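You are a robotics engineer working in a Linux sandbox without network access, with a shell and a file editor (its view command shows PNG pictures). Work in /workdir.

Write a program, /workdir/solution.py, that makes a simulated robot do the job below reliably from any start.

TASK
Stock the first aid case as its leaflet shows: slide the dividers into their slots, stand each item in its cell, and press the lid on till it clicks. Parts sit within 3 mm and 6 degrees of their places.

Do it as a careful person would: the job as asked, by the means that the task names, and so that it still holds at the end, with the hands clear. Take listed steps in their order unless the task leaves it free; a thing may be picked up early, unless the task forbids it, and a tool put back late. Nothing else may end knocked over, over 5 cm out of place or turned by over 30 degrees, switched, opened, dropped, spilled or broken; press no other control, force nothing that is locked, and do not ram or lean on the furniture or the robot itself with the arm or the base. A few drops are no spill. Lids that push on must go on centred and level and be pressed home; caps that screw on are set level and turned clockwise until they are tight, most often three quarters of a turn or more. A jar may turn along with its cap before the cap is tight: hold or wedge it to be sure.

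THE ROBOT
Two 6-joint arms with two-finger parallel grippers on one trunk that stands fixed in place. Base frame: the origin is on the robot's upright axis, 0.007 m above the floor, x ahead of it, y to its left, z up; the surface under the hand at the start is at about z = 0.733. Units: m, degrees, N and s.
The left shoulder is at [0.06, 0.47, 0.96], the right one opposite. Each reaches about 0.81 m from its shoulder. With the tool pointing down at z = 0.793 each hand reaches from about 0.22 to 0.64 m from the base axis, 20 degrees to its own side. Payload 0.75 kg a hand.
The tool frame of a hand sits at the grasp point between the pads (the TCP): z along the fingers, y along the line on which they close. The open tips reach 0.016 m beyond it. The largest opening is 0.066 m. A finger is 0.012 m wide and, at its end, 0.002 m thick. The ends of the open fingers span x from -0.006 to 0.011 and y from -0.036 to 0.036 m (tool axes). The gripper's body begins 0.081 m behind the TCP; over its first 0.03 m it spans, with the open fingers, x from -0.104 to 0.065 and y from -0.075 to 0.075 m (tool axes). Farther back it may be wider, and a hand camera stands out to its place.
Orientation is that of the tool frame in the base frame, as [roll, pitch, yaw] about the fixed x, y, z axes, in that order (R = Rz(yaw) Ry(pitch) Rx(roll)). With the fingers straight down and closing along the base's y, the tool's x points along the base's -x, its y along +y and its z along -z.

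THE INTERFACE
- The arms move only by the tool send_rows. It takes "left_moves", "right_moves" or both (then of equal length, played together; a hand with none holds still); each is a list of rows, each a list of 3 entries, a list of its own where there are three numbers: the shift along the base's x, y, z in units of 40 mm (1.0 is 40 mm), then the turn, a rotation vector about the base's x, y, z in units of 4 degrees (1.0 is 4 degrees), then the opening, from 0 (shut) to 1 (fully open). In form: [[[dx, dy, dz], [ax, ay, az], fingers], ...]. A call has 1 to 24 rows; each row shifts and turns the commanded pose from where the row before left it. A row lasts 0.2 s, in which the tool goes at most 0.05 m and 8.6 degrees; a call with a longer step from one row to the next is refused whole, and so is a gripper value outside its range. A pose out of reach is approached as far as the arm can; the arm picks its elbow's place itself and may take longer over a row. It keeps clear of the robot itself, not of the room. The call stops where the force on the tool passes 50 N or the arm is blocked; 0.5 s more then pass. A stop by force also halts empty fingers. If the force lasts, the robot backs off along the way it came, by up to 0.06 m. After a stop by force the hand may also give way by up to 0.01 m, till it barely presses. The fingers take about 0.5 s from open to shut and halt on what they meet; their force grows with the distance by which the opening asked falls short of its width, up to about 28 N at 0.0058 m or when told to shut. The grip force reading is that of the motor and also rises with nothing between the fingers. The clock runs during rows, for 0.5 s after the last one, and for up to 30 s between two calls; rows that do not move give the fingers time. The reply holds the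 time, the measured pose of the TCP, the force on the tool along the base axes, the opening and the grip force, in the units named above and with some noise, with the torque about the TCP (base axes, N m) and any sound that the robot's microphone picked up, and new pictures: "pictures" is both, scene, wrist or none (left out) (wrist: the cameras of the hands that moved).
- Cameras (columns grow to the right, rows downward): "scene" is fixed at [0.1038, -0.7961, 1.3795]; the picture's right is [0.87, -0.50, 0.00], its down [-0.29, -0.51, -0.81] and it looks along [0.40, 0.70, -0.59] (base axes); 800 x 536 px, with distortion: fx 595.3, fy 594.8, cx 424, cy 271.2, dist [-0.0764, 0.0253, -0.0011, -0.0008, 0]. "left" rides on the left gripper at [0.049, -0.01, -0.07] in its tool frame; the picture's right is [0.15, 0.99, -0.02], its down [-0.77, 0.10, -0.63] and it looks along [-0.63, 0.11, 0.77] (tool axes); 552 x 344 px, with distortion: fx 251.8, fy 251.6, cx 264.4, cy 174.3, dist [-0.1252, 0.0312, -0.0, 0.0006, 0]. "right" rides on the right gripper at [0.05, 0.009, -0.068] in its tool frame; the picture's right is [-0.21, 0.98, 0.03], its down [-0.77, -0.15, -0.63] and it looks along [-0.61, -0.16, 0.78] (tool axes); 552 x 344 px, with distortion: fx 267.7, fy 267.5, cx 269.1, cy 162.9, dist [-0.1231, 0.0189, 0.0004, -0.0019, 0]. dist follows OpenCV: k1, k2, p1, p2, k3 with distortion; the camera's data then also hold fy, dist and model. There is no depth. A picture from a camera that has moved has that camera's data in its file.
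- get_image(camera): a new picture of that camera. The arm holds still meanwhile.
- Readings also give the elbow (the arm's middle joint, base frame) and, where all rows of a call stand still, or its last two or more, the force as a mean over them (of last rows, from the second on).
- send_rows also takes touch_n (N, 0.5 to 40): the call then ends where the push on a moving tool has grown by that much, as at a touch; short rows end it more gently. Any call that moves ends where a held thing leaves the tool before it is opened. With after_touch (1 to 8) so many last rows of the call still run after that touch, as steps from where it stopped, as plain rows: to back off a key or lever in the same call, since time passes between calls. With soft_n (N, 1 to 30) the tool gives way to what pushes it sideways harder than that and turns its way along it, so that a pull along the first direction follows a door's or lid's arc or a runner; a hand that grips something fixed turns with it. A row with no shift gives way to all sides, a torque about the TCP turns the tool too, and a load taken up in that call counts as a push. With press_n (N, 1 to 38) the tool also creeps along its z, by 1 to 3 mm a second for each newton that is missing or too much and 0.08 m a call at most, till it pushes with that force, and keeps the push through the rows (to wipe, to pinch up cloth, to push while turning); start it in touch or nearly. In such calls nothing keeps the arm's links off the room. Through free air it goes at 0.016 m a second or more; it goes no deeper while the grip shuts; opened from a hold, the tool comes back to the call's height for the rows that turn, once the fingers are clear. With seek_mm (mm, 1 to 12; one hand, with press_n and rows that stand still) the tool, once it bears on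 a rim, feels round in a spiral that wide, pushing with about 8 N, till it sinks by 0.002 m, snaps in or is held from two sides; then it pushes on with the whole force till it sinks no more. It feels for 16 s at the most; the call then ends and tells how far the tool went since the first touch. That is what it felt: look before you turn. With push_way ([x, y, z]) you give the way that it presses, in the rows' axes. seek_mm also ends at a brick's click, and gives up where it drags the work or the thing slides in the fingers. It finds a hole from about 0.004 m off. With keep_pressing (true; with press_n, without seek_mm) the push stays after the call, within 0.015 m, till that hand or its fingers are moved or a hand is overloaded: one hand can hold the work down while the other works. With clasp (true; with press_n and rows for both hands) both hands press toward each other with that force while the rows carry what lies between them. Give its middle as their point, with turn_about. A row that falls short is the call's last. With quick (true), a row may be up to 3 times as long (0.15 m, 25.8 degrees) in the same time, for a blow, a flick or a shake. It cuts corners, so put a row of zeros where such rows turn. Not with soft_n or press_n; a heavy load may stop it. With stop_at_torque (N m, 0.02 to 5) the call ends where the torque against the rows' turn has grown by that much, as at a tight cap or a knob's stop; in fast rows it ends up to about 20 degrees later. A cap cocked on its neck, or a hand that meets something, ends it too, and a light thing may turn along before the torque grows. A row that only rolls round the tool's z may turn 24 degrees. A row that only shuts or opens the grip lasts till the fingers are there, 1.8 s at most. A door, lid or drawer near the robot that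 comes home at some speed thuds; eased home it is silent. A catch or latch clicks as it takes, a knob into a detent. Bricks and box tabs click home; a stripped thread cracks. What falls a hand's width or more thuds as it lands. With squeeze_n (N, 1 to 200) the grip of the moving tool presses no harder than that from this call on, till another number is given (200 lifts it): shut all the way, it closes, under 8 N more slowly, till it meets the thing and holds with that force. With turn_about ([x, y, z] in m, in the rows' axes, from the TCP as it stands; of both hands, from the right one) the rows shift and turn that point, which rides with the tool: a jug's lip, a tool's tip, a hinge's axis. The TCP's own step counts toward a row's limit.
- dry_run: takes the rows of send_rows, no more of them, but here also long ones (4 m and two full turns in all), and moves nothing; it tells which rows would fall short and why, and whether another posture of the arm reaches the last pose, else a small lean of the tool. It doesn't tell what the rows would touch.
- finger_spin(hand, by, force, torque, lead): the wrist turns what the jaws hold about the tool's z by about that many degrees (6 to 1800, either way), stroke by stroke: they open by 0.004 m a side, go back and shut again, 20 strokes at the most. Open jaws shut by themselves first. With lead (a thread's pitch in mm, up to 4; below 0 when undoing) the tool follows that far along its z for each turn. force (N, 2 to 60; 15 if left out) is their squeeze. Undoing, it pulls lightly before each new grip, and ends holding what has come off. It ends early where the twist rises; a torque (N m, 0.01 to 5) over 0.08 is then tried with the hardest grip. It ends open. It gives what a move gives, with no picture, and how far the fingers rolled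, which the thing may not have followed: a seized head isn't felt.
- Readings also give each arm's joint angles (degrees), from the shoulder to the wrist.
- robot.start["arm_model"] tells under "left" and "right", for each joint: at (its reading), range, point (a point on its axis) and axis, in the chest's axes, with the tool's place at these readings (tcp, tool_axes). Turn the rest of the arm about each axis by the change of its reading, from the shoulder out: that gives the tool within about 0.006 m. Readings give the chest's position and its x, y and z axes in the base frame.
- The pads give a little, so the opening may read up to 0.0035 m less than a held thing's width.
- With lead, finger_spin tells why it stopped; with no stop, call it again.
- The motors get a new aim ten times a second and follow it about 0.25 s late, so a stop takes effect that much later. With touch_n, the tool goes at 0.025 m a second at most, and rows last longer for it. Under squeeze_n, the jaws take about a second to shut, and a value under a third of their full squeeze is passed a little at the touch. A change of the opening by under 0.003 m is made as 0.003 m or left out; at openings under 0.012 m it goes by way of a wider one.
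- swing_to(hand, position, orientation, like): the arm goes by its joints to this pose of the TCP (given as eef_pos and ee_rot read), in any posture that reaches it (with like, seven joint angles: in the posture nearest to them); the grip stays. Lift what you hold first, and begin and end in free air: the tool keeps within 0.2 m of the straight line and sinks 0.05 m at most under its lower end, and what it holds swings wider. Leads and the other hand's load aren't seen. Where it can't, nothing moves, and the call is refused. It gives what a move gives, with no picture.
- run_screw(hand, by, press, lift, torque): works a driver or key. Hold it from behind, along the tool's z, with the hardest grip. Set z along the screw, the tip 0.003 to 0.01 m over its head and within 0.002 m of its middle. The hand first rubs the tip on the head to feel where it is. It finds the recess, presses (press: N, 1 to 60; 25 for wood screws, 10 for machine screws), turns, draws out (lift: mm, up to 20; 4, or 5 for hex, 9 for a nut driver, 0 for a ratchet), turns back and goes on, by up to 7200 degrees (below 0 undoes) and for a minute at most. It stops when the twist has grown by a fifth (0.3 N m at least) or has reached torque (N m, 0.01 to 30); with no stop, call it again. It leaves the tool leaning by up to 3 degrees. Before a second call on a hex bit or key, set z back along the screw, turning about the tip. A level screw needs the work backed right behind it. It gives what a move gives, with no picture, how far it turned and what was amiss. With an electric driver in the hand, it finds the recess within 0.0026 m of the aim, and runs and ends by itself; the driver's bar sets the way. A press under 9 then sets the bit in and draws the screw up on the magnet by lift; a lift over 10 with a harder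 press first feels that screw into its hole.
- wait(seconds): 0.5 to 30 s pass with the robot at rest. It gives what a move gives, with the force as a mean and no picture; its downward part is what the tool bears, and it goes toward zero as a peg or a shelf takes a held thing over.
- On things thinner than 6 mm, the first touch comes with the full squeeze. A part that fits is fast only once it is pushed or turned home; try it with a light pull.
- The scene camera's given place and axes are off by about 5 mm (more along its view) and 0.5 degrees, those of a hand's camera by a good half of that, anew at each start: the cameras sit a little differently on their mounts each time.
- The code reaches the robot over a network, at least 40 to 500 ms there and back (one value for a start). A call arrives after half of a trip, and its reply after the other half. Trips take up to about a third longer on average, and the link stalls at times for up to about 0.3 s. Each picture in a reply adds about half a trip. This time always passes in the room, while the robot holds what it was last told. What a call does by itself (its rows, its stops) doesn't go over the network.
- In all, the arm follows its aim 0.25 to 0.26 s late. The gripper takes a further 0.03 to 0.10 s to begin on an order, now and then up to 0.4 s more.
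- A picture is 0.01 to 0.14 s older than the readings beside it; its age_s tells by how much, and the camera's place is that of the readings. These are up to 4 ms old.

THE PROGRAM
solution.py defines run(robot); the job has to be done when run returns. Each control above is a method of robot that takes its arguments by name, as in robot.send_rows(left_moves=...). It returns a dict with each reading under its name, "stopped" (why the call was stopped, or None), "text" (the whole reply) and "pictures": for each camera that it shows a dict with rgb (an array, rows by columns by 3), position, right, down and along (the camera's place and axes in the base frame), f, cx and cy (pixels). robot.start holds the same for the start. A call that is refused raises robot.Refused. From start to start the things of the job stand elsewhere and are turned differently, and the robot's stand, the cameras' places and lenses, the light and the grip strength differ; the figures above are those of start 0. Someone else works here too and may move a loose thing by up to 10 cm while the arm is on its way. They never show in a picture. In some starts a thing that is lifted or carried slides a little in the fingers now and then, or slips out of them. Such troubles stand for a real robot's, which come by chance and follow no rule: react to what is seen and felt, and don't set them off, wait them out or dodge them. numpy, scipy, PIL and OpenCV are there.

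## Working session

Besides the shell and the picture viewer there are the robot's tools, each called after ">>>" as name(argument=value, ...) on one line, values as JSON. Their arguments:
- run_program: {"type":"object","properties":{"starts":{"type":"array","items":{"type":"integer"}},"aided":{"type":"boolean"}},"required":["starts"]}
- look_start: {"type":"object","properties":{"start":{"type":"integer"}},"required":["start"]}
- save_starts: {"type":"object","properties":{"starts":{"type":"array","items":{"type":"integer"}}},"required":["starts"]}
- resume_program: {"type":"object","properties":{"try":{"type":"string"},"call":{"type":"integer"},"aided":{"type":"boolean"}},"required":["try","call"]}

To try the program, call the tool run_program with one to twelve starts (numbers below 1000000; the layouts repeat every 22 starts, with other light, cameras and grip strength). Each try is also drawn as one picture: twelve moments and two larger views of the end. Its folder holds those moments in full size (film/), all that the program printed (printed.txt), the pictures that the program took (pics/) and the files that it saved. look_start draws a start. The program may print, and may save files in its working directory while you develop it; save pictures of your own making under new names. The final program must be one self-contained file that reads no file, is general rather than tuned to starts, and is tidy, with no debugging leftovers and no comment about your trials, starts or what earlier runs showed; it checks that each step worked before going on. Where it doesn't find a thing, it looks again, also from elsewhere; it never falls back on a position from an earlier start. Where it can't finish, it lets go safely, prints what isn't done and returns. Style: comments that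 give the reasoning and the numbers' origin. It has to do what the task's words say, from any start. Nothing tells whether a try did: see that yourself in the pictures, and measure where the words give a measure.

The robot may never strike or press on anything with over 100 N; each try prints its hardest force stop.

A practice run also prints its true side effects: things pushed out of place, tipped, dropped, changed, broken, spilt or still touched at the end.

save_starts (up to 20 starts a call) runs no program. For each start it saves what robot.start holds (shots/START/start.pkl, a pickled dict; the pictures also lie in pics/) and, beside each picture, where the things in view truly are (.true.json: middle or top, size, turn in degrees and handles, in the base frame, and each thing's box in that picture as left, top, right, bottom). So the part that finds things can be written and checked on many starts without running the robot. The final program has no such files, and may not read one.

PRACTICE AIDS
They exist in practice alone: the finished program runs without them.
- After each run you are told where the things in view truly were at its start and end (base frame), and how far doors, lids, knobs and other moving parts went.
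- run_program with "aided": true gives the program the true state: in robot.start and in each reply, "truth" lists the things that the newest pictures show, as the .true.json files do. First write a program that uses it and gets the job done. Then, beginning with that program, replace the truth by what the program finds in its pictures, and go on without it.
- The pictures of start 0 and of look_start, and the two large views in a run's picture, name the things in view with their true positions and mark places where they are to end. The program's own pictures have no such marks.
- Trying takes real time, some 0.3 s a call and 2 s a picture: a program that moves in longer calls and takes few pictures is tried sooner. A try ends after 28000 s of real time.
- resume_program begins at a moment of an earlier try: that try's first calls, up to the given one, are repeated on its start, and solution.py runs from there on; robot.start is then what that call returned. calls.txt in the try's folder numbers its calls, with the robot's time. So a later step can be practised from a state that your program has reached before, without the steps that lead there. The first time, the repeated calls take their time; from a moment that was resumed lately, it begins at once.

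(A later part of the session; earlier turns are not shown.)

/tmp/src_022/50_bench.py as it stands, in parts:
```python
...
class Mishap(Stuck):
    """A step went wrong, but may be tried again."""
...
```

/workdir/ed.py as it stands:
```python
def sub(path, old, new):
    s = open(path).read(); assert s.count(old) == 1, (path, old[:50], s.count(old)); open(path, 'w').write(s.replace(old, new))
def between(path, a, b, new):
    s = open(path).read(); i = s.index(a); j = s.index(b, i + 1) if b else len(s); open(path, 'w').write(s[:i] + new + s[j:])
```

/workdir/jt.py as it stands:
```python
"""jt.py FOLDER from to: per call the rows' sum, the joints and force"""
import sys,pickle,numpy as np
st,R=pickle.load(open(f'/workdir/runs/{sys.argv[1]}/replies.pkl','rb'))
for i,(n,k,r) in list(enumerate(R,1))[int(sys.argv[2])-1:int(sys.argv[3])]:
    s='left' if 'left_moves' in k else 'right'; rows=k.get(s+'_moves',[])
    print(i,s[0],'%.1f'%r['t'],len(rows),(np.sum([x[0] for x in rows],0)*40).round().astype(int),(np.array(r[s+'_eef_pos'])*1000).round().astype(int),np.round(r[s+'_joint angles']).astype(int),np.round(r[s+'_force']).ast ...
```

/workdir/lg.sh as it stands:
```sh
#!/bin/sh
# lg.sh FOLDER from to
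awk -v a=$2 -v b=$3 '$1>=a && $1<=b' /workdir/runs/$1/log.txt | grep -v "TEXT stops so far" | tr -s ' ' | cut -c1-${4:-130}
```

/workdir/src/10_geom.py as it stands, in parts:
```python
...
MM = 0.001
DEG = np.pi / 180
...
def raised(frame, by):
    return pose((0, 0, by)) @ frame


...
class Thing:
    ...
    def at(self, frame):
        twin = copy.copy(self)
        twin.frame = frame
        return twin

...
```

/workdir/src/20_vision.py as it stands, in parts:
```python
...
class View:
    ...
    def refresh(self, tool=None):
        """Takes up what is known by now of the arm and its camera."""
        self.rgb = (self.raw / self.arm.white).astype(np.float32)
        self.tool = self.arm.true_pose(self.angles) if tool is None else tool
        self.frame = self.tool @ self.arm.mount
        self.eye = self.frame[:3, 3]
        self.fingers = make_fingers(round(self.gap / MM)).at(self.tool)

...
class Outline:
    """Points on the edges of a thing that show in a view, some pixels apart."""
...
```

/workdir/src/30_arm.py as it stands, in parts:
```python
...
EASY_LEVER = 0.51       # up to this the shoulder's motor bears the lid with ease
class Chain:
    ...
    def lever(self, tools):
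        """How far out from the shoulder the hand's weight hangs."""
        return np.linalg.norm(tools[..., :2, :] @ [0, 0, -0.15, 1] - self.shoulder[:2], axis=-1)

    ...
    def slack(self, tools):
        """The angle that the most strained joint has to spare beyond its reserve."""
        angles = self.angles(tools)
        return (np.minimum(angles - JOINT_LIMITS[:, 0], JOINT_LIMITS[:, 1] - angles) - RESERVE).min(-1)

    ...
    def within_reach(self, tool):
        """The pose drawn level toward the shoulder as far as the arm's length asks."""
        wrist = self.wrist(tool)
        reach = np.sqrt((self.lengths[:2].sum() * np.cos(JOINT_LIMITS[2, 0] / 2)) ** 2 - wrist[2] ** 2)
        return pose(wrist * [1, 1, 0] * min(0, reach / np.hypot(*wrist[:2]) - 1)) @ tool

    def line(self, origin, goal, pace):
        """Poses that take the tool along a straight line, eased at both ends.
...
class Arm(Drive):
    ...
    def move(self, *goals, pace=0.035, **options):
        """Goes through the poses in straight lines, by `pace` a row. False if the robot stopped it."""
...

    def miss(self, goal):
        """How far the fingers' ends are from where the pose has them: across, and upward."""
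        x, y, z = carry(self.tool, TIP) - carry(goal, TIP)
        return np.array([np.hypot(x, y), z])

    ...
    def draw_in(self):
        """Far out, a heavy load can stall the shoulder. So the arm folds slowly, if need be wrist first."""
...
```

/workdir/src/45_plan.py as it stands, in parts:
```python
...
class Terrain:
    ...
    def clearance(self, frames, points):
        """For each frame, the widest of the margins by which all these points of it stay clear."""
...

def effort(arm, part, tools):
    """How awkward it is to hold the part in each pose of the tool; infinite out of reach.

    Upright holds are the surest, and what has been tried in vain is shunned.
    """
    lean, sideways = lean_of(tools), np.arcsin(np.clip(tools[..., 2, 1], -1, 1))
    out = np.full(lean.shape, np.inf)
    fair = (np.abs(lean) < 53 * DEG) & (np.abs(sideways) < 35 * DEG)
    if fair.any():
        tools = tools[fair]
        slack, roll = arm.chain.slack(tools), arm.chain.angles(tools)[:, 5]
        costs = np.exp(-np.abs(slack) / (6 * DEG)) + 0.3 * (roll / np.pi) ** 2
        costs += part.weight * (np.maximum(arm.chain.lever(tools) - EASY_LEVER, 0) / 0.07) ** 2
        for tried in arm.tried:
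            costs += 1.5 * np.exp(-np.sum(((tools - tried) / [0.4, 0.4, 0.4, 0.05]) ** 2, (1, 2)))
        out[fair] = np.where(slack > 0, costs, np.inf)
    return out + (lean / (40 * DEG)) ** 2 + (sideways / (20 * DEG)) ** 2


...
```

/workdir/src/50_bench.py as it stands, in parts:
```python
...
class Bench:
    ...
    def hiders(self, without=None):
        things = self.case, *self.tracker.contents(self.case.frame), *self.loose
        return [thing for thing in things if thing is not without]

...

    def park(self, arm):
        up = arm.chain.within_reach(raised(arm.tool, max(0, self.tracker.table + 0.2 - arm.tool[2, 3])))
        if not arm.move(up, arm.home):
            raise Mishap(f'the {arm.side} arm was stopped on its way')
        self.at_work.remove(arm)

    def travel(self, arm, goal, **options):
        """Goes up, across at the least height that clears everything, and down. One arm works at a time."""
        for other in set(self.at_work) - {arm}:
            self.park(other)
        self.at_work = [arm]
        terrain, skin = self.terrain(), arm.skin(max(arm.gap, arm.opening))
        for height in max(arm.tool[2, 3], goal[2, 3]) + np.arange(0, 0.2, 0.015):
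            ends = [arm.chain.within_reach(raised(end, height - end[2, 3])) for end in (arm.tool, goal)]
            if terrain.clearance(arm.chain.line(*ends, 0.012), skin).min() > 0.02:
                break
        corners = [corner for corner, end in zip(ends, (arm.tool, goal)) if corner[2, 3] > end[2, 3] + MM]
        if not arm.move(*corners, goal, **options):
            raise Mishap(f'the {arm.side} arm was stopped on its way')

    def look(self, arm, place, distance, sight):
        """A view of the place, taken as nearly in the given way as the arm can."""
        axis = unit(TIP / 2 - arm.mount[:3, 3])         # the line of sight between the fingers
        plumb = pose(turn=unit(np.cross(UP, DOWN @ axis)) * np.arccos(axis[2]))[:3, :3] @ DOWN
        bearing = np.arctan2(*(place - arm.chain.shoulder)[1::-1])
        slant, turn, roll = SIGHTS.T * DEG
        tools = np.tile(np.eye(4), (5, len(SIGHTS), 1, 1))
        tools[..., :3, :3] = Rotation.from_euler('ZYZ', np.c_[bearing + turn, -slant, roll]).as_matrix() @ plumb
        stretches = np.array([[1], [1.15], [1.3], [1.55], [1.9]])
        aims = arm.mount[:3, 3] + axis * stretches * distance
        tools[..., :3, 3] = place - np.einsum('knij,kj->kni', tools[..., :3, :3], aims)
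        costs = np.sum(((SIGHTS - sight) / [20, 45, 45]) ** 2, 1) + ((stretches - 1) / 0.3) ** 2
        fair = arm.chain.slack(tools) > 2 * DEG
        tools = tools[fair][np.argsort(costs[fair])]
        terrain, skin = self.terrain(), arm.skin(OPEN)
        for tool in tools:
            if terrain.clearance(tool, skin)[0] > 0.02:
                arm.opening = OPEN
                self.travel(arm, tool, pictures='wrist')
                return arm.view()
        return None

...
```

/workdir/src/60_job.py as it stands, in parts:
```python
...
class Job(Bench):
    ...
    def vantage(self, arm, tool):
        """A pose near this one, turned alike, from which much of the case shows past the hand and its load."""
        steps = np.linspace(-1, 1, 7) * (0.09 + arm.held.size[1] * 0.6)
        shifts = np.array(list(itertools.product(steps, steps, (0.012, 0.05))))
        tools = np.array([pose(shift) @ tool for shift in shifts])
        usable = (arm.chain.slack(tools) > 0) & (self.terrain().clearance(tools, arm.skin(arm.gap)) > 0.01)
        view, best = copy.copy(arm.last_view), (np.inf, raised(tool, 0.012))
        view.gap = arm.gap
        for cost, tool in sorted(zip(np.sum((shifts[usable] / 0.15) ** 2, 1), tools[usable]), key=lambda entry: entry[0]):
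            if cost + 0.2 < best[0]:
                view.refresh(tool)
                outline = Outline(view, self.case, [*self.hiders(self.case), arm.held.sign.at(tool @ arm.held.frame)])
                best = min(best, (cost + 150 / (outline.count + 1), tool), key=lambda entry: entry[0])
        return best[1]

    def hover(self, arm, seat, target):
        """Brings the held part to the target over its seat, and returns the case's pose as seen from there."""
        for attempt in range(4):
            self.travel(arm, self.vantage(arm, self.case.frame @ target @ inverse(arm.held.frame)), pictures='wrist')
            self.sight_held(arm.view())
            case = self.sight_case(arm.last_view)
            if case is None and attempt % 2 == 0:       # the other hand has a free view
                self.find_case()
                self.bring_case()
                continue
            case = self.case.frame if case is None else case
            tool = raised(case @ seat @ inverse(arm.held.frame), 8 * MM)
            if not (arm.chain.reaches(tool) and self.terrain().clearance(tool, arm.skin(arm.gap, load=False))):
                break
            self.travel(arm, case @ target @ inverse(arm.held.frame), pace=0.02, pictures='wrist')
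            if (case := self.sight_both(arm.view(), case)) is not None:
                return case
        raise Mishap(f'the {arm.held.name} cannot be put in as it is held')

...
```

```bash
cd /workdir && cat src/10_geom.py | sed -n 1,225p
```

```text
import collections
import contextlib
import copy
import functools
import itertools

import cv2
import numpy as np
from scipy import linalg, ndimage, optimize
from scipy.sparse import csgraph
from scipy.spatial import ConvexHull
from scipy.spatial.transform import Rotation

MM = 0.001
DEG = np.pi / 180
UP = np.array([0.0, 0.0, 1.0])
OPEN = 66 * MM


class Stuck(Exception):
    """The job can't be finished."""


class Mishap(Stuck):
    """A step went wrong, but may be tried again."""


# ----------------------------------------------------------------------------
# Poses (4 x 4 matrices) and solids
# ----------------------------------------------------------------------------

def pose(place=(0, 0, 0), turn=(0, 0, 0)):
    """The pose with this origin and this rotation (a rotation vector or a matrix)."""
    out = np.eye(4)
    turn = np.asarray(turn, float)
    out[:3, :3] = turn if turn.ndim == 2 else cv2.Rodrigues(turn)[0]
    out[:3, 3] = place
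    return out


def upright(x, y, z, yaw=0.0):
    return pose((x, y, z), (0, 0, yaw))


def inverse(frame):
    return pose(-frame[:3, :3].T @ frame[:3, 3], frame[:3, :3].T)


def carry(frame, points):
    """Points given in a frame, in the coordinates that the frame is given in."""
    return np.asarray(points, float) @ frame[:3, :3].T + frame[:3, 3]


def yaw_of(frame):
    return np.arctan2(frame[1, 0] - frame[0, 1], frame[0, 0] + frame[1, 1])


def tilt_of(frame):
    return np.arccos(np.clip(frame[2, 2], -1, 1))


def wrap(angle, period=2 * np.pi):
    return (angle + period / 2) % period - period / 2


def nudged(frame, step):
    """The frame shifted by step[:3] and turned about its own origin by step[3:]."""
    return pose(frame[:3, 3] + step[:3], pose(turn=step[3:])[:3, :3] @ frame[:3, :3])


def step_to(origin, goal):
    """The step for which nudged(origin, step) is the goal."""
    turn = Rotation.from_matrix(goal[:3, :3] @ origin[:3, :3].T).as_rotvec()
    return np.r_[goal[:3, 3] - origin[:3, 3], turn]


def raised(frame, by):
    return pose((0, 0, by)) @ frame


def unit(vectors):
    return vectors / np.maximum(np.linalg.norm(vectors, axis=-1, keepdims=True), 1e-12)


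def spread(shift, turn):
    return np.repeat([shift, turn], 3)


class Estimate:
    """Unknown numbers and how well they are known (a Kalman filter)."""

    def __init__(self, mean, deviations):
        self.mean, self.covariance = np.array(mean, float), np.diag(np.square(deviations))

    def loosen(self, part, deviations):
        self.covariance[part, part] += np.diag(np.square(deviations))

    def surprise(self, terms, miss, noise):
        """By how many standard deviations a measurement misses what was expected."""
        return np.sqrt(miss @ np.linalg.solve(terms @ self.covariance @ terms.T + noise, miss))

    def update(self, terms, miss, noise):
        gain = np.linalg.solve(terms @ self.covariance @ terms.T + noise, terms @ self.covariance).T
        self.mean += gain @ miss
        kept = np.eye(len(self.mean)) - gain @ terms
        self.covariance = kept @ self.covariance @ kept.T + gain @ noise @ gain.T


class Solid:
    """A convex piece of one colour: the hull of the corners (given in mm)."""

    def __init__(self, colour, corners):
        self.colour = colour
        self.corners = np.asarray(corners, float) * MM
        self.middle = (self.corners.min(0) + self.corners.max(0)) / 2
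        self.radius = np.linalg.norm(self.corners - self.middle, axis=1).max()
        hull = ConvexHull(self.corners)
        self.planes = np.unique(hull.equations.round(7), axis=0)
        ends, faces = [], []
        for i, (triangle, neighbours) in enumerate(zip(hull.simplices, hull.neighbors)):
            for k, j in enumerate(neighbours):
                if i < j and hull.equations[i, :3] @ hull.equations[j, :3] < 0.9999:
                    ends.append(self.corners[np.delete(triangle, k)])
                    faces.append(hull.equations[[i, j]])
        self.edge_ends, self.edge_faces = np.array(ends), np.array(faces)

    def depth(self, eye, rays):
        """How far each unit ray goes till it meets the solid (inf where it misses)."""
        out = np.full(len(rays), np.inf)
        to_middle = self.middle - eye
        near = np.flatnonzero(to_middle @ to_middle - (rays @ to_middle) ** 2 < self.radius ** 2)
        if len(near):
            slope = rays[near] @ self.planes[:, :3].T + 1e-12
            reach = -(self.planes[:, :3] @ eye + self.planes[:, 3]) / slope
            enter = np.where(slope < 0, reach, 0).max(1)
            leave = np.where(slope > 0, reach, np.inf).min(1)
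            out[near] = np.where(enter < leave, enter, np.inf)
        return out

    def distance(self, points):
        """A lower bound of each point's distance from the solid; below zero inside it."""
        return (points @ self.planes[:, :3].T + self.planes[:, 3]).max(1)


@functools.lru_cache(maxsize=None)
def skin_of(solids, spacing):
    """Points on the solids' surfaces, about so far apart."""
    points = [solid.corners for solid in solids]
    for solid in solids:
        for triangle in solid.corners[ConvexHull(solid.corners).simplices]:
            steps = int(3 * np.ptp(triangle, axis=0).max() / spacing) + 1
            a, b = np.triu_indices(steps + 1)
            points.append(np.c_[a, b - a, steps - b] @ triangle / steps)
    points = np.concatenate(points)
    return points[np.unique(np.round(points / spacing), axis=0, return_index=True)[1]]


def block(colour, xs, ys, zs):
    return Solid(colour, list(itertools.product(xs, ys, zs)))


def drum(colour, *rings):
    """A round solid about z through the rings (diameter, height)."""
    angles = np.arange(32) * np.pi / 16
    return Solid(colour, [(d / 2 * np.cos(a), d / 2 * np.sin(a), z) for d, z in rings for a in angles])


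def span(size):
    return -size / 2, size / 2


class Thing:
    """Solids that move as one, and where they are believed to be."""

    def __init__(self, name, solids, frame=None):
        self.name, self.solids, self.frame = name, tuple(solids), frame
        self.corners = np.concatenate([solid.corners for solid in solids])
        self.edge_ends = np.concatenate([solid.edge_ends for solid in solids])
        self.edge_faces = np.concatenate([solid.edge_faces for solid in solids])
        self.size = np.ptp(self.corners, axis=0)
        self.colour = solids[0].colour
        self.sign = self        # the shape by which it is spotted from above

    def at(self, frame):
        twin = copy.copy(self)
        twin.frame = frame
        return twin

    @property
    def place(self):
        return self.frame[:3, 3]

    @property
    def middle(self):
        return carry(self.frame, self.corners.min(0) + self.size / 2)

    @property
    def inner_points(self):
        """Points spread through the parts that have the thing's main colour."""
        points = self.corners.min(0) + self.size * np.random.default_rng(0).random((1500, 3))
        inside = [solid.distance(points) < 0 for solid in self.solids if solid.colour == self.colour]
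        return carry(self.frame, points[np.any(inside, 0)])

    def outline(self, eye):
        """The ends of the edges that can show from the eye: silhouettes and creases."""
        normals = self.edge_faces[..., :3]
        facing = normals @ carry(inverse(self.frame), eye) + self.edge_faces[..., 3] > 0
        sharp = np.sum(normals[:, 0] * normals[:, 1], 1) < 0.6
        return carry(self.frame, self.edge_ends[(facing[:, 0] != facing[:, 1]) | (facing[:, 0] & sharp)])

    def distance(self, points):
        local = carry(inverse(self.frame), points)
        return np.min([solid.distance(local) for solid in self.solids], axis=0)


def cast(things, eye, rays):
    """How far each ray goes till it meets one of the things, and the colour there ('' for none)."""
    depths, colours = np.full(len(rays), np.inf), np.full(len(rays), '', 'U8')
    for thing in things:
        local_eye, local_rays = carry(inverse(thing.frame), eye), rays @ thing.frame[:3, :3]
        for solid in thing.solids:
            depth = solid.depth(local_eye, local_rays)
            nearer = depth < depths
            depths[nearer], colours[nearer] = depth[nearer], solid.colour
    return depths, colours
```

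```bash
cd /workdir && ls runs/030_start72 | grep -v '^d[0-9]' | grep -v '^state' ; cat runs/030_start72/printed.txt | head; ls runs/030_start72/film | head -20; ls runs/030_start72/pics | tail -4; ls
```

```text
calls.txt
film
film.png
fits.pkl
log.txt
pics
printed.txt
replies.pkl
solution.py
The case is stocked and its lid has clicked home.
calls 437 cpu 79
00_0s.png
01_52s.png
02_80s.png
03_145s.png
04_203s.png
05_253s.png
06_353s.png
07_441s.png
08_616s.png
09_845s.png
10_940s.png
11_1059s.png
468_right.json
468_right.png
469_right.json
469_right.png
__pycache__
ana6.py
ana7.py
ana8.py
ana9.py
build.sh
cal
cal0.pkl
cal10.pkl
cal16.pkl
cam.py
data.py
dev.py
dev_view.py
e5
ed.py
ev.py
exp1.py
exp2.py
exp_b.py
exp_cal.py
exp_survey.py
fing.py
fingers.pkl
fitcase.py
fitfinger.py
fr.py
jt.py
kin.py
lg.sh
mont.py
mounts.pkl
old_chain.py
pics
plot.py
rel.py
replay.py
resume.txt
runs
shots
sm.py
solution.py
src
start0
stop_at.txt
t.py
t_b2.py
t_band.py
t_best.py
t_case.py
t_div.py
t_face.py
t_fing.py
t_items.py
t_k.py
t_l.py
t_leaf.py
t_leaf2.py
t_map.py
t_map2.py
t_plan.py
t_round.py
t_round2.py
t_shape.py
t_shape2.py
t_station.py
t_tray.py
t_tray2.py
tail_dev.py
tk.py
tq.py
tr.py
v
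```

```bash
cd /workdir && cat > /tmp/e1.py <<'EOF'
import sys; sys.path.insert(0,'/workdir')
from ed import *
sub('src/45_plan.py', '''def effort(arm, part, tools):''', '''def strain(arm, weight, tools):
    """How hard it is on the shoulder to hold this weight in each pose of the tool."""
    return weight * (np.maximum(arm.chain.lever(tools) - EASY_LEVER, 0) / 0.07) ** 2


def effort(arm, part, tools):''')
sub('src/45_plan.py', '''        costs = np.exp(-np.abs(slack) / (6 * DEG)) + 0.3 * (roll / np.pi) ** 2
        costs += part.weight * (np.maximum(arm.chain.lever(tools) - EASY_LEVER, 0) / 0.07) ** 2
''', '''        costs = np.exp(-np.abs(slack) / (6 * DEG)) + 0.3 * (roll / np.pi) ** 2 + strain(arm, part.weight, tools)
''')
between('src/60_job.py', "        usable = (arm.chain.slack(tools) > 0)", "    def hover(", '''        usable = (arm.chain.slack(tools) > 0) & (self.terrain().clearance(tools, arm.skin(arm.gap)) > 0.01)
        costs = np.sum((shifts / 0.15) ** 2, 1) + strain(arm, 2 * arm.held.weight, tools)
        view, best = copy.copy(arm.last_view), (np.inf, raised(tool, 0.012))
        view.gap = arm.gap
        for cost, tool in sorted(zip(costs[usable], tools[usable]), key=lambda entry: entry[0]):
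            if cost + 0.2 < best[0]:
                view.refresh(tool)
                outline = Outline(view, self.case, [*self.hiders(self.case), arm.held.sign.at(tool @ arm.held.frame)])
                best = min(best, (cost + 150 / (outline.count + 1), tool), key=lambda entry: entry[0])
        return best[1]

''')
between('src/50_bench.py', "    def park(", "    def look(", '''    def park(self, arm):
        up = arm.chain.within_reach(raised(arm.tool, max(0, self.tracker.table + 0.2 - arm.tool[2, 3])))
        arm.cross(up, arm.home)
        self.at_work.remove(arm)

    def travel(self, arm, goal, **options):
        """Goes up, across at the least height that clears everything, and down. One arm works at a time."""
        for other in set(self.at_work) - {arm}:
            self.park(other)
        self.at_work = [arm]
        terrain, skin = self.terrain(), arm.skin(max(arm.gap, arm.opening))
        for height in max(arm.tool[2, 3], goal[2, 3]) + np.arange(0, 0.2, 0.015):
            ends = [arm.chain.within_reach(raised(end, height - end[2, 3])) for end in (arm.tool, goal)]
            if terrain.clearance(arm.chain.line(*ends, 0.012), skin).min() > 0.02:
                break
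        corners = [corner for corner, end in zip(ends, (arm.tool, goal)) if corner[2, 3] > end[2, 3] + MM]
        arm.cross(*corners, goal, **options)

''')
sub('src/30_arm.py', '''    def miss(self, goal):''', '''    def cross(self, *goals, **options):
        """A move through free air, where only a stalled shoulder should stop the arm."""
        if not self.move(*goals, **options):
            self.draw_in()
            raise Mishap(f'the {self.side} arm was stopped on its way')

    def miss(self, goal):''')
EOF
python3 /tmp/e1.py && ./build.sh dev && ./lg.sh 030_start62 400 460 | grep -n "take lid" ; grep -n "take lid\|STOPPED\|draw in" runs/030_start62/log.txt | head -12 | cut -c1-170; grep CHECKPOINT runs/030_start62/log.txt | tail -14 | head -5
```

```text
2073 solution.py
364:236 STOPPED stopped in row 6 (left hand): the held thing left the tool; the commanded pose is now the measured one
654:389 take lid right (601.6 -197.6 752.0 y109.9 t0.0) cost 3.7 tip [ 2.1 -4.  68.9] axis [ 17.4 -33.7 -92.5]
663:401    draw in [ 24.1  47.6  58.2  11.3  55.2 -90.3] [18.6  8.1 -8.8] 0.531
664:402    draw in [ 24.   40.5  65.6  10.8  55.1 -90.2] [18.2  8.4 -7. ] 0.503
669:404 STOPPED stopped in row 6 (right hand): the force on the tool passed its limit at 50 N (the readings are from after the stop); the commanded pose is now the measur
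674:406 STOPPED stopped in row 5 (right hand): the force on the tool passed its limit at 50 N (the readings are from after the stop); the commanded pose is now the measur
679:408 STOPPED stopped in row 6 (right hand): the force on the tool passed its limit at 50 N (the readings are from after the stop); the commanded pose is now the measur
684:410 STOPPED stopped in row 5 (right hand): the force on the tool passed its limit at 50 N (the readings are from after the stop); the commanded pose is now the measur
689:412 STOPPED stopped in row 6 (right hand): the force on the tool passed its limit at 50 N (the readings are from after the stop); the commanded pose is now the measur
694:414 STOPPED stopped in row 6 (right hand): the force on the tool passed its limit at 50 N (the readings are from after the stop); the commanded pose is now the measur
699:416 STOPPED stopped in row 6 (right hand): the force on the tool passed its limit at 50 N (the readings are from after the stop); the commanded pose is now the measur
704:418 STOPPED stopped in row 5 (right hand): the force on the tool passed its limit at 50 N (the readings are from after the stop); the commanded pose is now the measur
331 CHECKPOINT 4 cpu 74
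350 CHECKPOINT 3 cpu 76
369 CHECKPOINT 2 cpu 78
388 CHECKPOINT 1 cpu 80
405 CHECKPOINT 1 cpu 82
```

```bash
cd /workdir && echo "030_start62 388" > resume.txt && sed -n 386,391p runs/030_start62/calls.txt | cut -c1-120
```

```text
386 1055.7 s send_rows
387 1058.5 s send_rows
388 1061.8 s send_rows
389 1066.0 s send_rows
390 1071.4 s send_rows
391 1077.2 s send_rows
```

>>> resume_program(try="030_start62", call=388, aided=true)

```text
start 62: the program ran to its end; ended at 1303 s after 92 calls; force stops 2, the hardest at 50 N; side effects: none; picture: runs/031_start62/film.png
truly, at the start (base frame, m): first aid case middle [0.498, 0.106, 0.767], turned -62.0 degrees; case divider middle [0.379, -0.151, 0.775], turned 102.0 degrees; case divider middle [0.403, -0.209, 0.775], turned 129.0 degrees; case divider middle [0.427, -0.291, 0.775], turned 111.0 degrees; case divider middle [0.444, -0.333, 0.775], turned 117.0 degrees; case divider middle [0.452, -0.155, 0.775], turned 119.0 degrees; case divider middle [0.459, -0.232, 0.775], turned 103.0 degrees; case divider middle [0.463, -0.258, 0.775], turned 98.0 degrees; case divider middle [0.524, -0.339, 0.775], turned 111.0 degrees; eye wash bottle middle [0.292, 0.314, 0.787], turned -23.0 degrees; burn gel jar middle [0.342, 0.498, 0.781], turned -1.0 degrees; bandage strip box middle [0.462, 0.318, 0.786], turned 46.0 degrees; gauze pad box middle [0.416, 0.51, 0.782], turned -106.0 degrees; elastic bandage middle [0.296, 0.469, 0.78]; exam glove box middle [0.441, 0.404, 0.784], turned 110.0 degrees; iodine bottle middle [0.347, 0.422, 0.788], turned -82.0 degrees
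truly, at the end (base frame, m): first aid case middle [0.356, 0.042, 0.767], turned -69.0 degrees; case divider middle [0.389, 0.055, 0.777], turned 111.0 degrees; case divider middle [0.297, 0.099, 0.777], turned 111.0 degrees; case divider middle [0.315, 0.053, 0.777], turned 111.0 degrees; case divider middle [0.371, 0.101, 0.777], turned -69.0 degrees; case divider middle [0.425, -0.039, 0.777], turned 111.0 degrees; case divider middle [0.351, -0.041, 0.777], turned 111.0 degrees; case divider middle [0.324, 0.029, 0.777], turned 111.0 degrees; case divider middle [0.407, 0.008, 0.777], turned 111.0 degrees; eye wash bottle middle [0.288, 0.121, 0.789], turned -49.0 degrees; burn gel jar middle [0.307, 0.074, 0.783], turned -51.0 degrees; bandage strip box middle [0.321, 0.043, 0.788], turned -69.0 degrees; gauze pad box middle [0.337, -0.006, 0.784], turned 111.0 degrees; elastic bandage middle [0.359, -0.063, 0.782]; exam glove box middle [0.358, 0.136, 0.786], turned 111.0 degrees; iodine bottle middle [0.381, 0.077, 0.79], turned -77.0 degrees
Trying again, as the lid does not click home.
The case is stocked and its lid has clicked home.
calls 480 cpu 9
```

```bash
cd /workdir && ./lg.sh 031_start62 388 480 150 | grep -v "truth\|surprise\|feel\|fit near\|fit held" | head -90
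```

```text
388 restored 030_start62 388
388 CHECKPOINT 1 cpu 1
389 fit case (360.1 36.9 750.2 y-70.0 t0.7) s0.81 c0.93 n345
389 fit after (-87.0 36.3 5.7 y0.0 t0.1) s0.92 c0.81 n95
389 SEAT exam glove box [ 0.4 1.2 -0.3 0. -0.1 0. ] s0.92 c0.81
389 fit after (-24.9 35.4 6.0 y14.9 t0.0) s0.72 c0.88 n104
389 SEAT iodine bottle [ 0.1 0.3 0. -0. 0. -0.1] s0.72 c0.88
389 fit after (25.5 36.1 5.8 y-30.2 t0.6) s0.80 c0.82 n75
389 SEAT cotton ball jar [ 0.7 0.8 -0.2 0.4 0.4 -0.2] s0.80 c0.82
389 fit after (74.3 33.9 5.7 y14.9 t0.4) s0.71 c0.80 n86
389 SEAT cold spray can [-0.4 -1.1 -0.3 -0.1 0.4 -0.1] s0.71 c0.80
389 fit after (110.7 34.2 5.9 y-0.5 t0.2) s0.83 c0.93 n45
389 SEAT alcohol wipe box [-1.9 -0.8 -0.1 -0.1 -0.2 -0.5] s0.83 c0.93
389 fit after (-99.6 -34.3 5.8 y14.9 t0.5) s0.57 c0.94 n123
389 SEAT eye wash bottle [ 0.6 1. -0.2 -0.3 0.4 -0.1] s0.57 c0.94
389 fit after (-48.7 -34.0 5.4 y15.6 t0.4) s0.73 c0.95 n67
389 SEAT burn gel jar [ 1.4 1.3 -0.6 -0.4 0.2 0.6] s0.73 c0.95
389 fit after (-13.2 -34.8 6.0 y0.1 t0.4) s0.87 c0.91 n72
389 SEAT bandage strip box [-0.9 0.5 0. -0.3 -0.3 0.1] s0.87 c0.91
389 fit after (37.6 -34.7 6.1 y0.2 t0.4) s0.89 c0.66 n72
389 SEAT gauze pad box [-0.1 0.4 0.1 -0.1 -0.4 0.2] s0.89 c0.66
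389 fit after (97.8 -31.9 5.7 y13.6 t1.2) s0.67 c0.88 n64
389 SEAT elastic bandage [-1.7 2.9 -0.3 0.6 1. -1.4] s0.67 c0.88
389 take lid right (601.6 -197.6 752.0 y109.9 t0.0) cost 3.7 tip [ 2.1 -4. 68.9] axis [ 17.4 -33.7 -92.5]
392 fit before (601.6 -195.3 752.7 y110.0 t0.5) s0.79 c1.00 n194
392 shift [0. 2.3 0.7 0.3 0.4 0.1]
394 fit before (600.6 -197.3 753.4 y109.9 t0.5) s0.76 c0.99 n160
394 shift [-1. -1.9 0.7 -0.3 0.1 -0. ]
395 settle [ 0.4 1. -2.9 -0.5 0.1 0.1]
397 settle [-0.1 0.8 -1.8 -0.4 0. 0.1]
399 gap 16.3 22.2
400 LAG 11 [ 1.5 1.5 31. 1.7 -2.3 -0.1] [ 24.1 56.8 51.2 11.8 55. -90.4]
401 STOPPED stopped in row 3 (right hand): the force on the tool passed its limit at 50 N (the readings are from after the stop); the commanded pose i
401 SHORT [ 24.1 56.8 52.2 11.8 54.9 -90.4] 
401 draw in [ 24.1 56.8 52.2 11.8 54.9 -90.4] [-14.4 -5.9 -4.7] 0.554
403 draw in [ 24.1 42.7 56.1 10.7 62. -89.6] [19.8 10. -5.3] 0.520
404 draw in [ 24. 32.8 63. 10.3 60.2 -89.1] [17.7 7. -3.6] 0.484
405 in hand [ 0.9 -0.9 0.1 -0.5 -0.9 0.4]
405 fit case (362.2 35.2 751.7 y-69.6 t3.1) s0.77 c0.99 n160
406 in hand [ 0.1 -0.1 0.1 -0.1 -0.1 0. ]
409 LID FAILED
411 in hand [-0. -0.1 -0.1 -0.1 0. -0.1]
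411 fit case (360.3 38.8 746.7 y-69.9 t2.7) s0.76 c1.00 n132
412 in hand [ 0.7 -0.1 0.2 -0.1 -0.6 0.3]
416 settle [ 2. -0.1 0.5 0.1 0.1 -0.1]
417 settle [ 1.1 -0.2 -0.9 0.1 0.1 -0.3]
418 lid [ 3.8 2.5 10.5 -2.9 1.4 -0.3] [-0.1 -0.7 0.1]
419 lid [-0.6 -2.1 16.3 -3.3 1.1 -0.1] [ 8.5 18.1 -8.4]
420 lid [ 2.5 -7.9 8.4 -1. -0.5 0.1] [ -6.2 -12. 2.3]
421 lid [ 1.4 -8. 5.1 -0.9 -0.8 -0.3] [3.2 2.1 4.8]
421 LID FAILED
423 in hand [ 0.1 4.7 0.3 3.4 0.8 -0.1]
423 fit case (361.4 36.1 749.5 y-69.9 t1.6) s0.78 c0.99 n145
424 in hand [-0.8 -0. 0.1 -0.1 -0.5 0.3]
427 LID FAILED
429 in hand [ 1. -0.1 -0.1 0. 0.3 -0.3]
429 fit case (361.0 36.6 749.7 y-69.8 t1.7) s0.76 c0.99 n149
430 in hand [-0.2 0. 0.3 -0.1 -0.9 0.6]
434 lid [ 2.6 1.8 12.4 -2.7 1.6 -0.1] [ 0.5 -0.2 -0.7]
435 lid [-0.9 -3.7 17.8 -3.4 1.4 0.1] [ 8.9 17.6 -9.2]
436 lid [ 2.8 -7.8 8.5 -1.1 -0.8 0.1] [ -4.7 -10.2 2.3]
437 lid [ 2.2 -9.5 7. -1.4 -0.8 -0.1] [2. 2.4 6.6]
437 LID FAILED
438 MISHAP the lid does not click home
438 CHECKPOINT 1 cpu 5
438 SET DOWN (600.6 -197.3 753.4 y109.9 t0.5)
439 in hand [-0.6 3.9 0.2 2.8 0.3 -0.4]
441 weight 8.09
443 LAG 9 [ 1.7 3.3 13.8 1.6 -0.9 0.1] [ 25. 52.2 58. 8.1 45.4 -88.5]
445 fit case (359.8 36.8 750.3 y-70.1 t0.7) s0.79 c0.94 n346
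445 fit after (-87.0 36.1 5.6 y0.0 t0.2) s0.92 c0.81 n96
445 SEAT exam glove box [ 0.4 1. -0.4 0. -0.2 0. ] s0.92 c0.81
445 fit after (-25.0 35.3 6.1 y15.2 t0.0) s0.72 c0.87 n101
445 SEAT iodine bottle [ 0. 0.2 0.1 -0. 0. 0.2] s0.72 c0.87
445 fit after (26.1 35.6 5.8 y-30.3 t0.3) s0.79 c0.82 n78
445 SEAT cotton ball jar [ 0.9 0.5 -0.2 0.1 -0.3 -0.3] s0.79 c0.82
445 fit after (74.3 34.0 5.8 y14.7 t0.4) s0.78 c0.82 n78
445 SEAT cold spray can [-0.5 -1.1 -0.2 -0. 0.4 -0.3] s0.78 c0.82
445 fit after (110.8 34.1 5.9 y-0.3 t0.4) s0.81 c0.93 n43
445 SEAT alcohol wipe box [-1.9 -0.9 -0.1 -0.2 -0.3 -0.3] s0.81 c0.93
445 fit after (-99.8 -34.5 5.8 y15.1 t0.6) s0.58 c0.94 n124
445 SEAT eye wash bottle [ 0.5 0.8 -0.2 -0.3 0.5 0.1] s0.58 c0.94
445 fit after (-48.8 -34.2 5.6 y15.4 t0.4) s0.68 c0.95 n68
445 SEAT burn gel jar [ 1.3 1. -0.4 -0.2 0.3 0.4] s0.68 c0.95
445 fit after (-13.3 -34.8 6.1 y0.2 t0.4) s0.89 c0.90 n71
445 SEAT bandage strip box [-1. 0.5 0.1 -0.3 -0.3 0.2] s0.89 c0.90
445 fit after (37.4 -34.6 6.1 y0.3 t0.3) s0.88 c0.66 n71
445 SEAT gauze pad box [-0.2 0.4 0.1 0.1 -0.3 0.3] s0.88 c0.66
445 fit after (97.3 -32.3 5.7 y14.8 t1.5) s0.62 c0.89 n52
445 SEAT elastic bandage [-2. 2.8 -0.4 0. 1.5 -0.2] s0.62 c0.89
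```

```bash
cd /workdir && ./lg.sh 031_start62 404 438 150 | grep "feel\|fit near\|fit held\|truth" | cut -c1-110 | head -50; ./lg.sh 031_start62 446 480 150 | grep -v "truth\|surprise\|SEAT\|fit after" | cut -c1-110; python3 jt.py 031_start62 404 422
```

```text
405 fit held (369.1 -11.8 875.9 y109.8 t5.0) s0.69 c0.97 n167
406 fit held (362.2 36.9 843.3 y110.4 t0.8) s0.71 c0.97 n167
406 fit near (360.1 36.2 750.2 y-69.7 t0.2) s0.74 c1.00 n161
406 truth iodine bottle [-23.7 35.9 41. ] tilt 0 yaw -8 mine [ 0.9 1.8 164.8] tilt 0.7 yaw 0.1
408 feel [ 1.8 0.7 1.1 0.1 -0.3 -0.1]
409 feel [ 2. 1.6 8.9 0.9 -0.1 -0.2]
411 fit held (301.2 39.3 852.9 y110.4 t0.5) s0.68 c0.98 n168
412 fit held (361.1 35.3 838.6 y110.1 t0.7) s0.69 c0.97 n166
412 fit near (360.4 36.3 749.9 y-69.7 t0.3) s0.75 c1.00 n153
412 truth iodine bottle [-23.7 35.9 41. ] tilt 0 yaw -8 mine [ 2. 0.6 160.3] tilt 0.6 yaw -0.2
414 feel [ 1.5 0. 1.6 0.2 -0.2 -0.2]
415 feel [ 2. -0. 0.8 0.1 0.2 0. ]
418 feel [ 1.3 0.5 -0.6 0.1 0.2 -0.3]
419 feel [-0.3 0.5 6.3 0.6 -0.1 -0.1]
420 feel [ 3.5 4.9 9.4 0.8 -0.8 0.1]
421 feel [ 6.1 2.6 9.2 1. -0.6 -0.3]
423 fit held (355.3 -24.8 850.2 y109.8 t3.4) s0.66 c0.98 n171
424 fit held (361.4 35.3 839.2 y110.5 t0.6) s0.68 c0.97 n178
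424 fit near (360.4 35.8 750.1 y-69.7 t0.3) s0.78 c1.00 n157
424 truth iodine bottle [-23.7 35.9 41. ] tilt 0 yaw -8 mine [ 1.9 1.2 160.7] tilt 0.7 yaw 0.3
426 feel [ 0.4 1.2 0.2 -0.1 -0.3 0. ]
427 feel [ 0.4 2.3 7.7 0.6 -0.1 -0.2]
429 fit held (360.8 -21.2 848.3 y109.7 t0.4) s0.64 c0.97 n176
430 fit held (358.6 36.7 838.7 y110.7 t0.6) s0.71 c0.96 n177
430 fit near (359.9 35.7 750.0 y-69.8 t0.3) s0.75 c1.00 n162
430 truth bandage strip box [-13.3 -34.5 39. ] tilt 0 yaw 0 mine [ -0.3 -0.7 160.4] tilt 0.7 yaw 0.5
432 feel [-1.2 0.7 0.2 0.2 0.1 -0.1]
433 feel [ 1.1 0.7 -0. -0.1 0.3 -0.2]
434 feel [ 0.9 0.6 -0.1 -0.1 0.3 -0.1]
435 feel [ 1. 1.1 6.2 0.3 -0.3 0.1]
436 feel [ 3.4 4.5 9.5 1.2 -0.7 0.1]
437 feel [ 6.6 3.6 11. 1.3 -1. -0. ]
447 fit before (604.0 -197.6 753.5 y110.3 t0.4) s0.82 c1.00 n206
447 shift [ 3.3 -0.3 0.1 0.3 -0.2 0.3]
449 fit before (604.0 -197.8 753.7 y110.1 t0.5) s0.76 c1.00 n169
449 shift [ 0. -0.2 0.2 -0. 0.1 -0.2]
450 feel [-0.4 0.1 -2. 0.3 -0.1 0.4]
452 gap 16.3 21.6
453 LAG 10 [ 2.5 1.2 32. 1.1 -2.5 -0.3] [22.9 57.2 50.9 13.4 55. 87.4]
454 STOPPED stopped in row 3 (right hand): the force on the tool passed its limit at 50 N (the readings are fr
454 SHORT [22.9 57.2 52.3 13.3 54.7 87.5] 
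454 draw in [22.9 57.2 52.3 13.3 54.7 87.5] [-12.7 -6.1 -5.3] 0.554
456 draw in [23. 40.4 65.9 15.9 52. 83.9] [18. 7.9 -6. ] 0.505
457 fit held (304.8 47.8 863.0 y-70.5 t5.6) s0.59 c0.97 n159
457 in hand [-0.7 -0.3 -0.6 -0.3 0.4 -0.3]
457 fit case (360.9 38.3 746.3 y-70.0 t3.1) s0.74 c1.00 n147
458 fit held (365.9 37.9 855.6 y-70.0 t2.8) s0.68 c0.97 n161
458 in hand [ 1.2 1. 0.7 0.8 -0.7 -0.2]
458 fit near (360.4 37.2 748.7 y-69.9 t0.4) s0.67 c1.00 n193
460 feel [ 4.1 1.6 8.2 1.2 -0.6 -0.5]
460 LID FAILED
462 fit held (301.2 38.3 850.1 y-70.0 t1.1) s0.72 c0.98 n160
462 in hand [ 1.3 0.6 -0.4 0.3 -1.2 -0.5]
462 fit case (360.1 36.7 749.1 y-70.1 t1.6) s0.63 c0.98 n174
463 fit held (362.4 36.7 838.9 y-70.1 t0.6) s0.74 c0.97 n159
463 in hand [ 0.1 0.1 -0. 0. -0. -0. ]
463 fit near (360.4 37.1 749.7 y-69.8 t0.2) s0.72 c0.98 n199
465 feel [ 0.7 0.2 0.3 0. 0. -0.1]
466 feel [ 2.6 3.2 4.7 0.4 -0.4 0.2]
467 settle [ 1.3 1. 0.6 0. -0.1 -0.2]
468 settle [ 0.9 0.9 1.1 -0.1 -0.1 0.1]
469 feel [ 1.5 1.1 0.7 -0.1 -0.1 0.1]
470 settle [ 1. 1.3 0.3 0.1 -0. 0.1]
471 settle [ 1.1 0.8 0.1 -0.1 0. 0.1]
471 lid [ 3.4 4.9 11.2 -3. 1.5 0.1] [-2.8 -3.7 -1.3]
472 feel [ 2.3 1.8 10. 0.7 -0.6 0.2]
472 lid [-3.4 2.1 20.1 -2.2 2. 0.2] [10.9 18. -8.6]
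473 feel [ 3.1 1.3 -0.6 0.2 -0. -0.1]
473 lid [-1.9 1.9 -1.6 0.1 0.2 -0.1] [0.8 0.5 0.7]
474 feel [ 1.2 2.5 8.9 0.8 -0.5 -0. ]
474 lid [-2.8 3.1 4.9 0.7 0.6 -0. ] [10.6 18.3 -8.8]
475 press 12 [-10.2 -17.3 13.1] [362.9 35.7 855.4]
476 TEXT heard: snap
476 press 22 [ -5.7 -10.5 21.7] [362.6 34.6 854.4]
477 weight 8.93
480 LAG 10 [ 1.6 -1.6 10.8 0.7 0.5 -0.3] [ -1.2 2.7 95.2 0.6 103.5 0. ]
```

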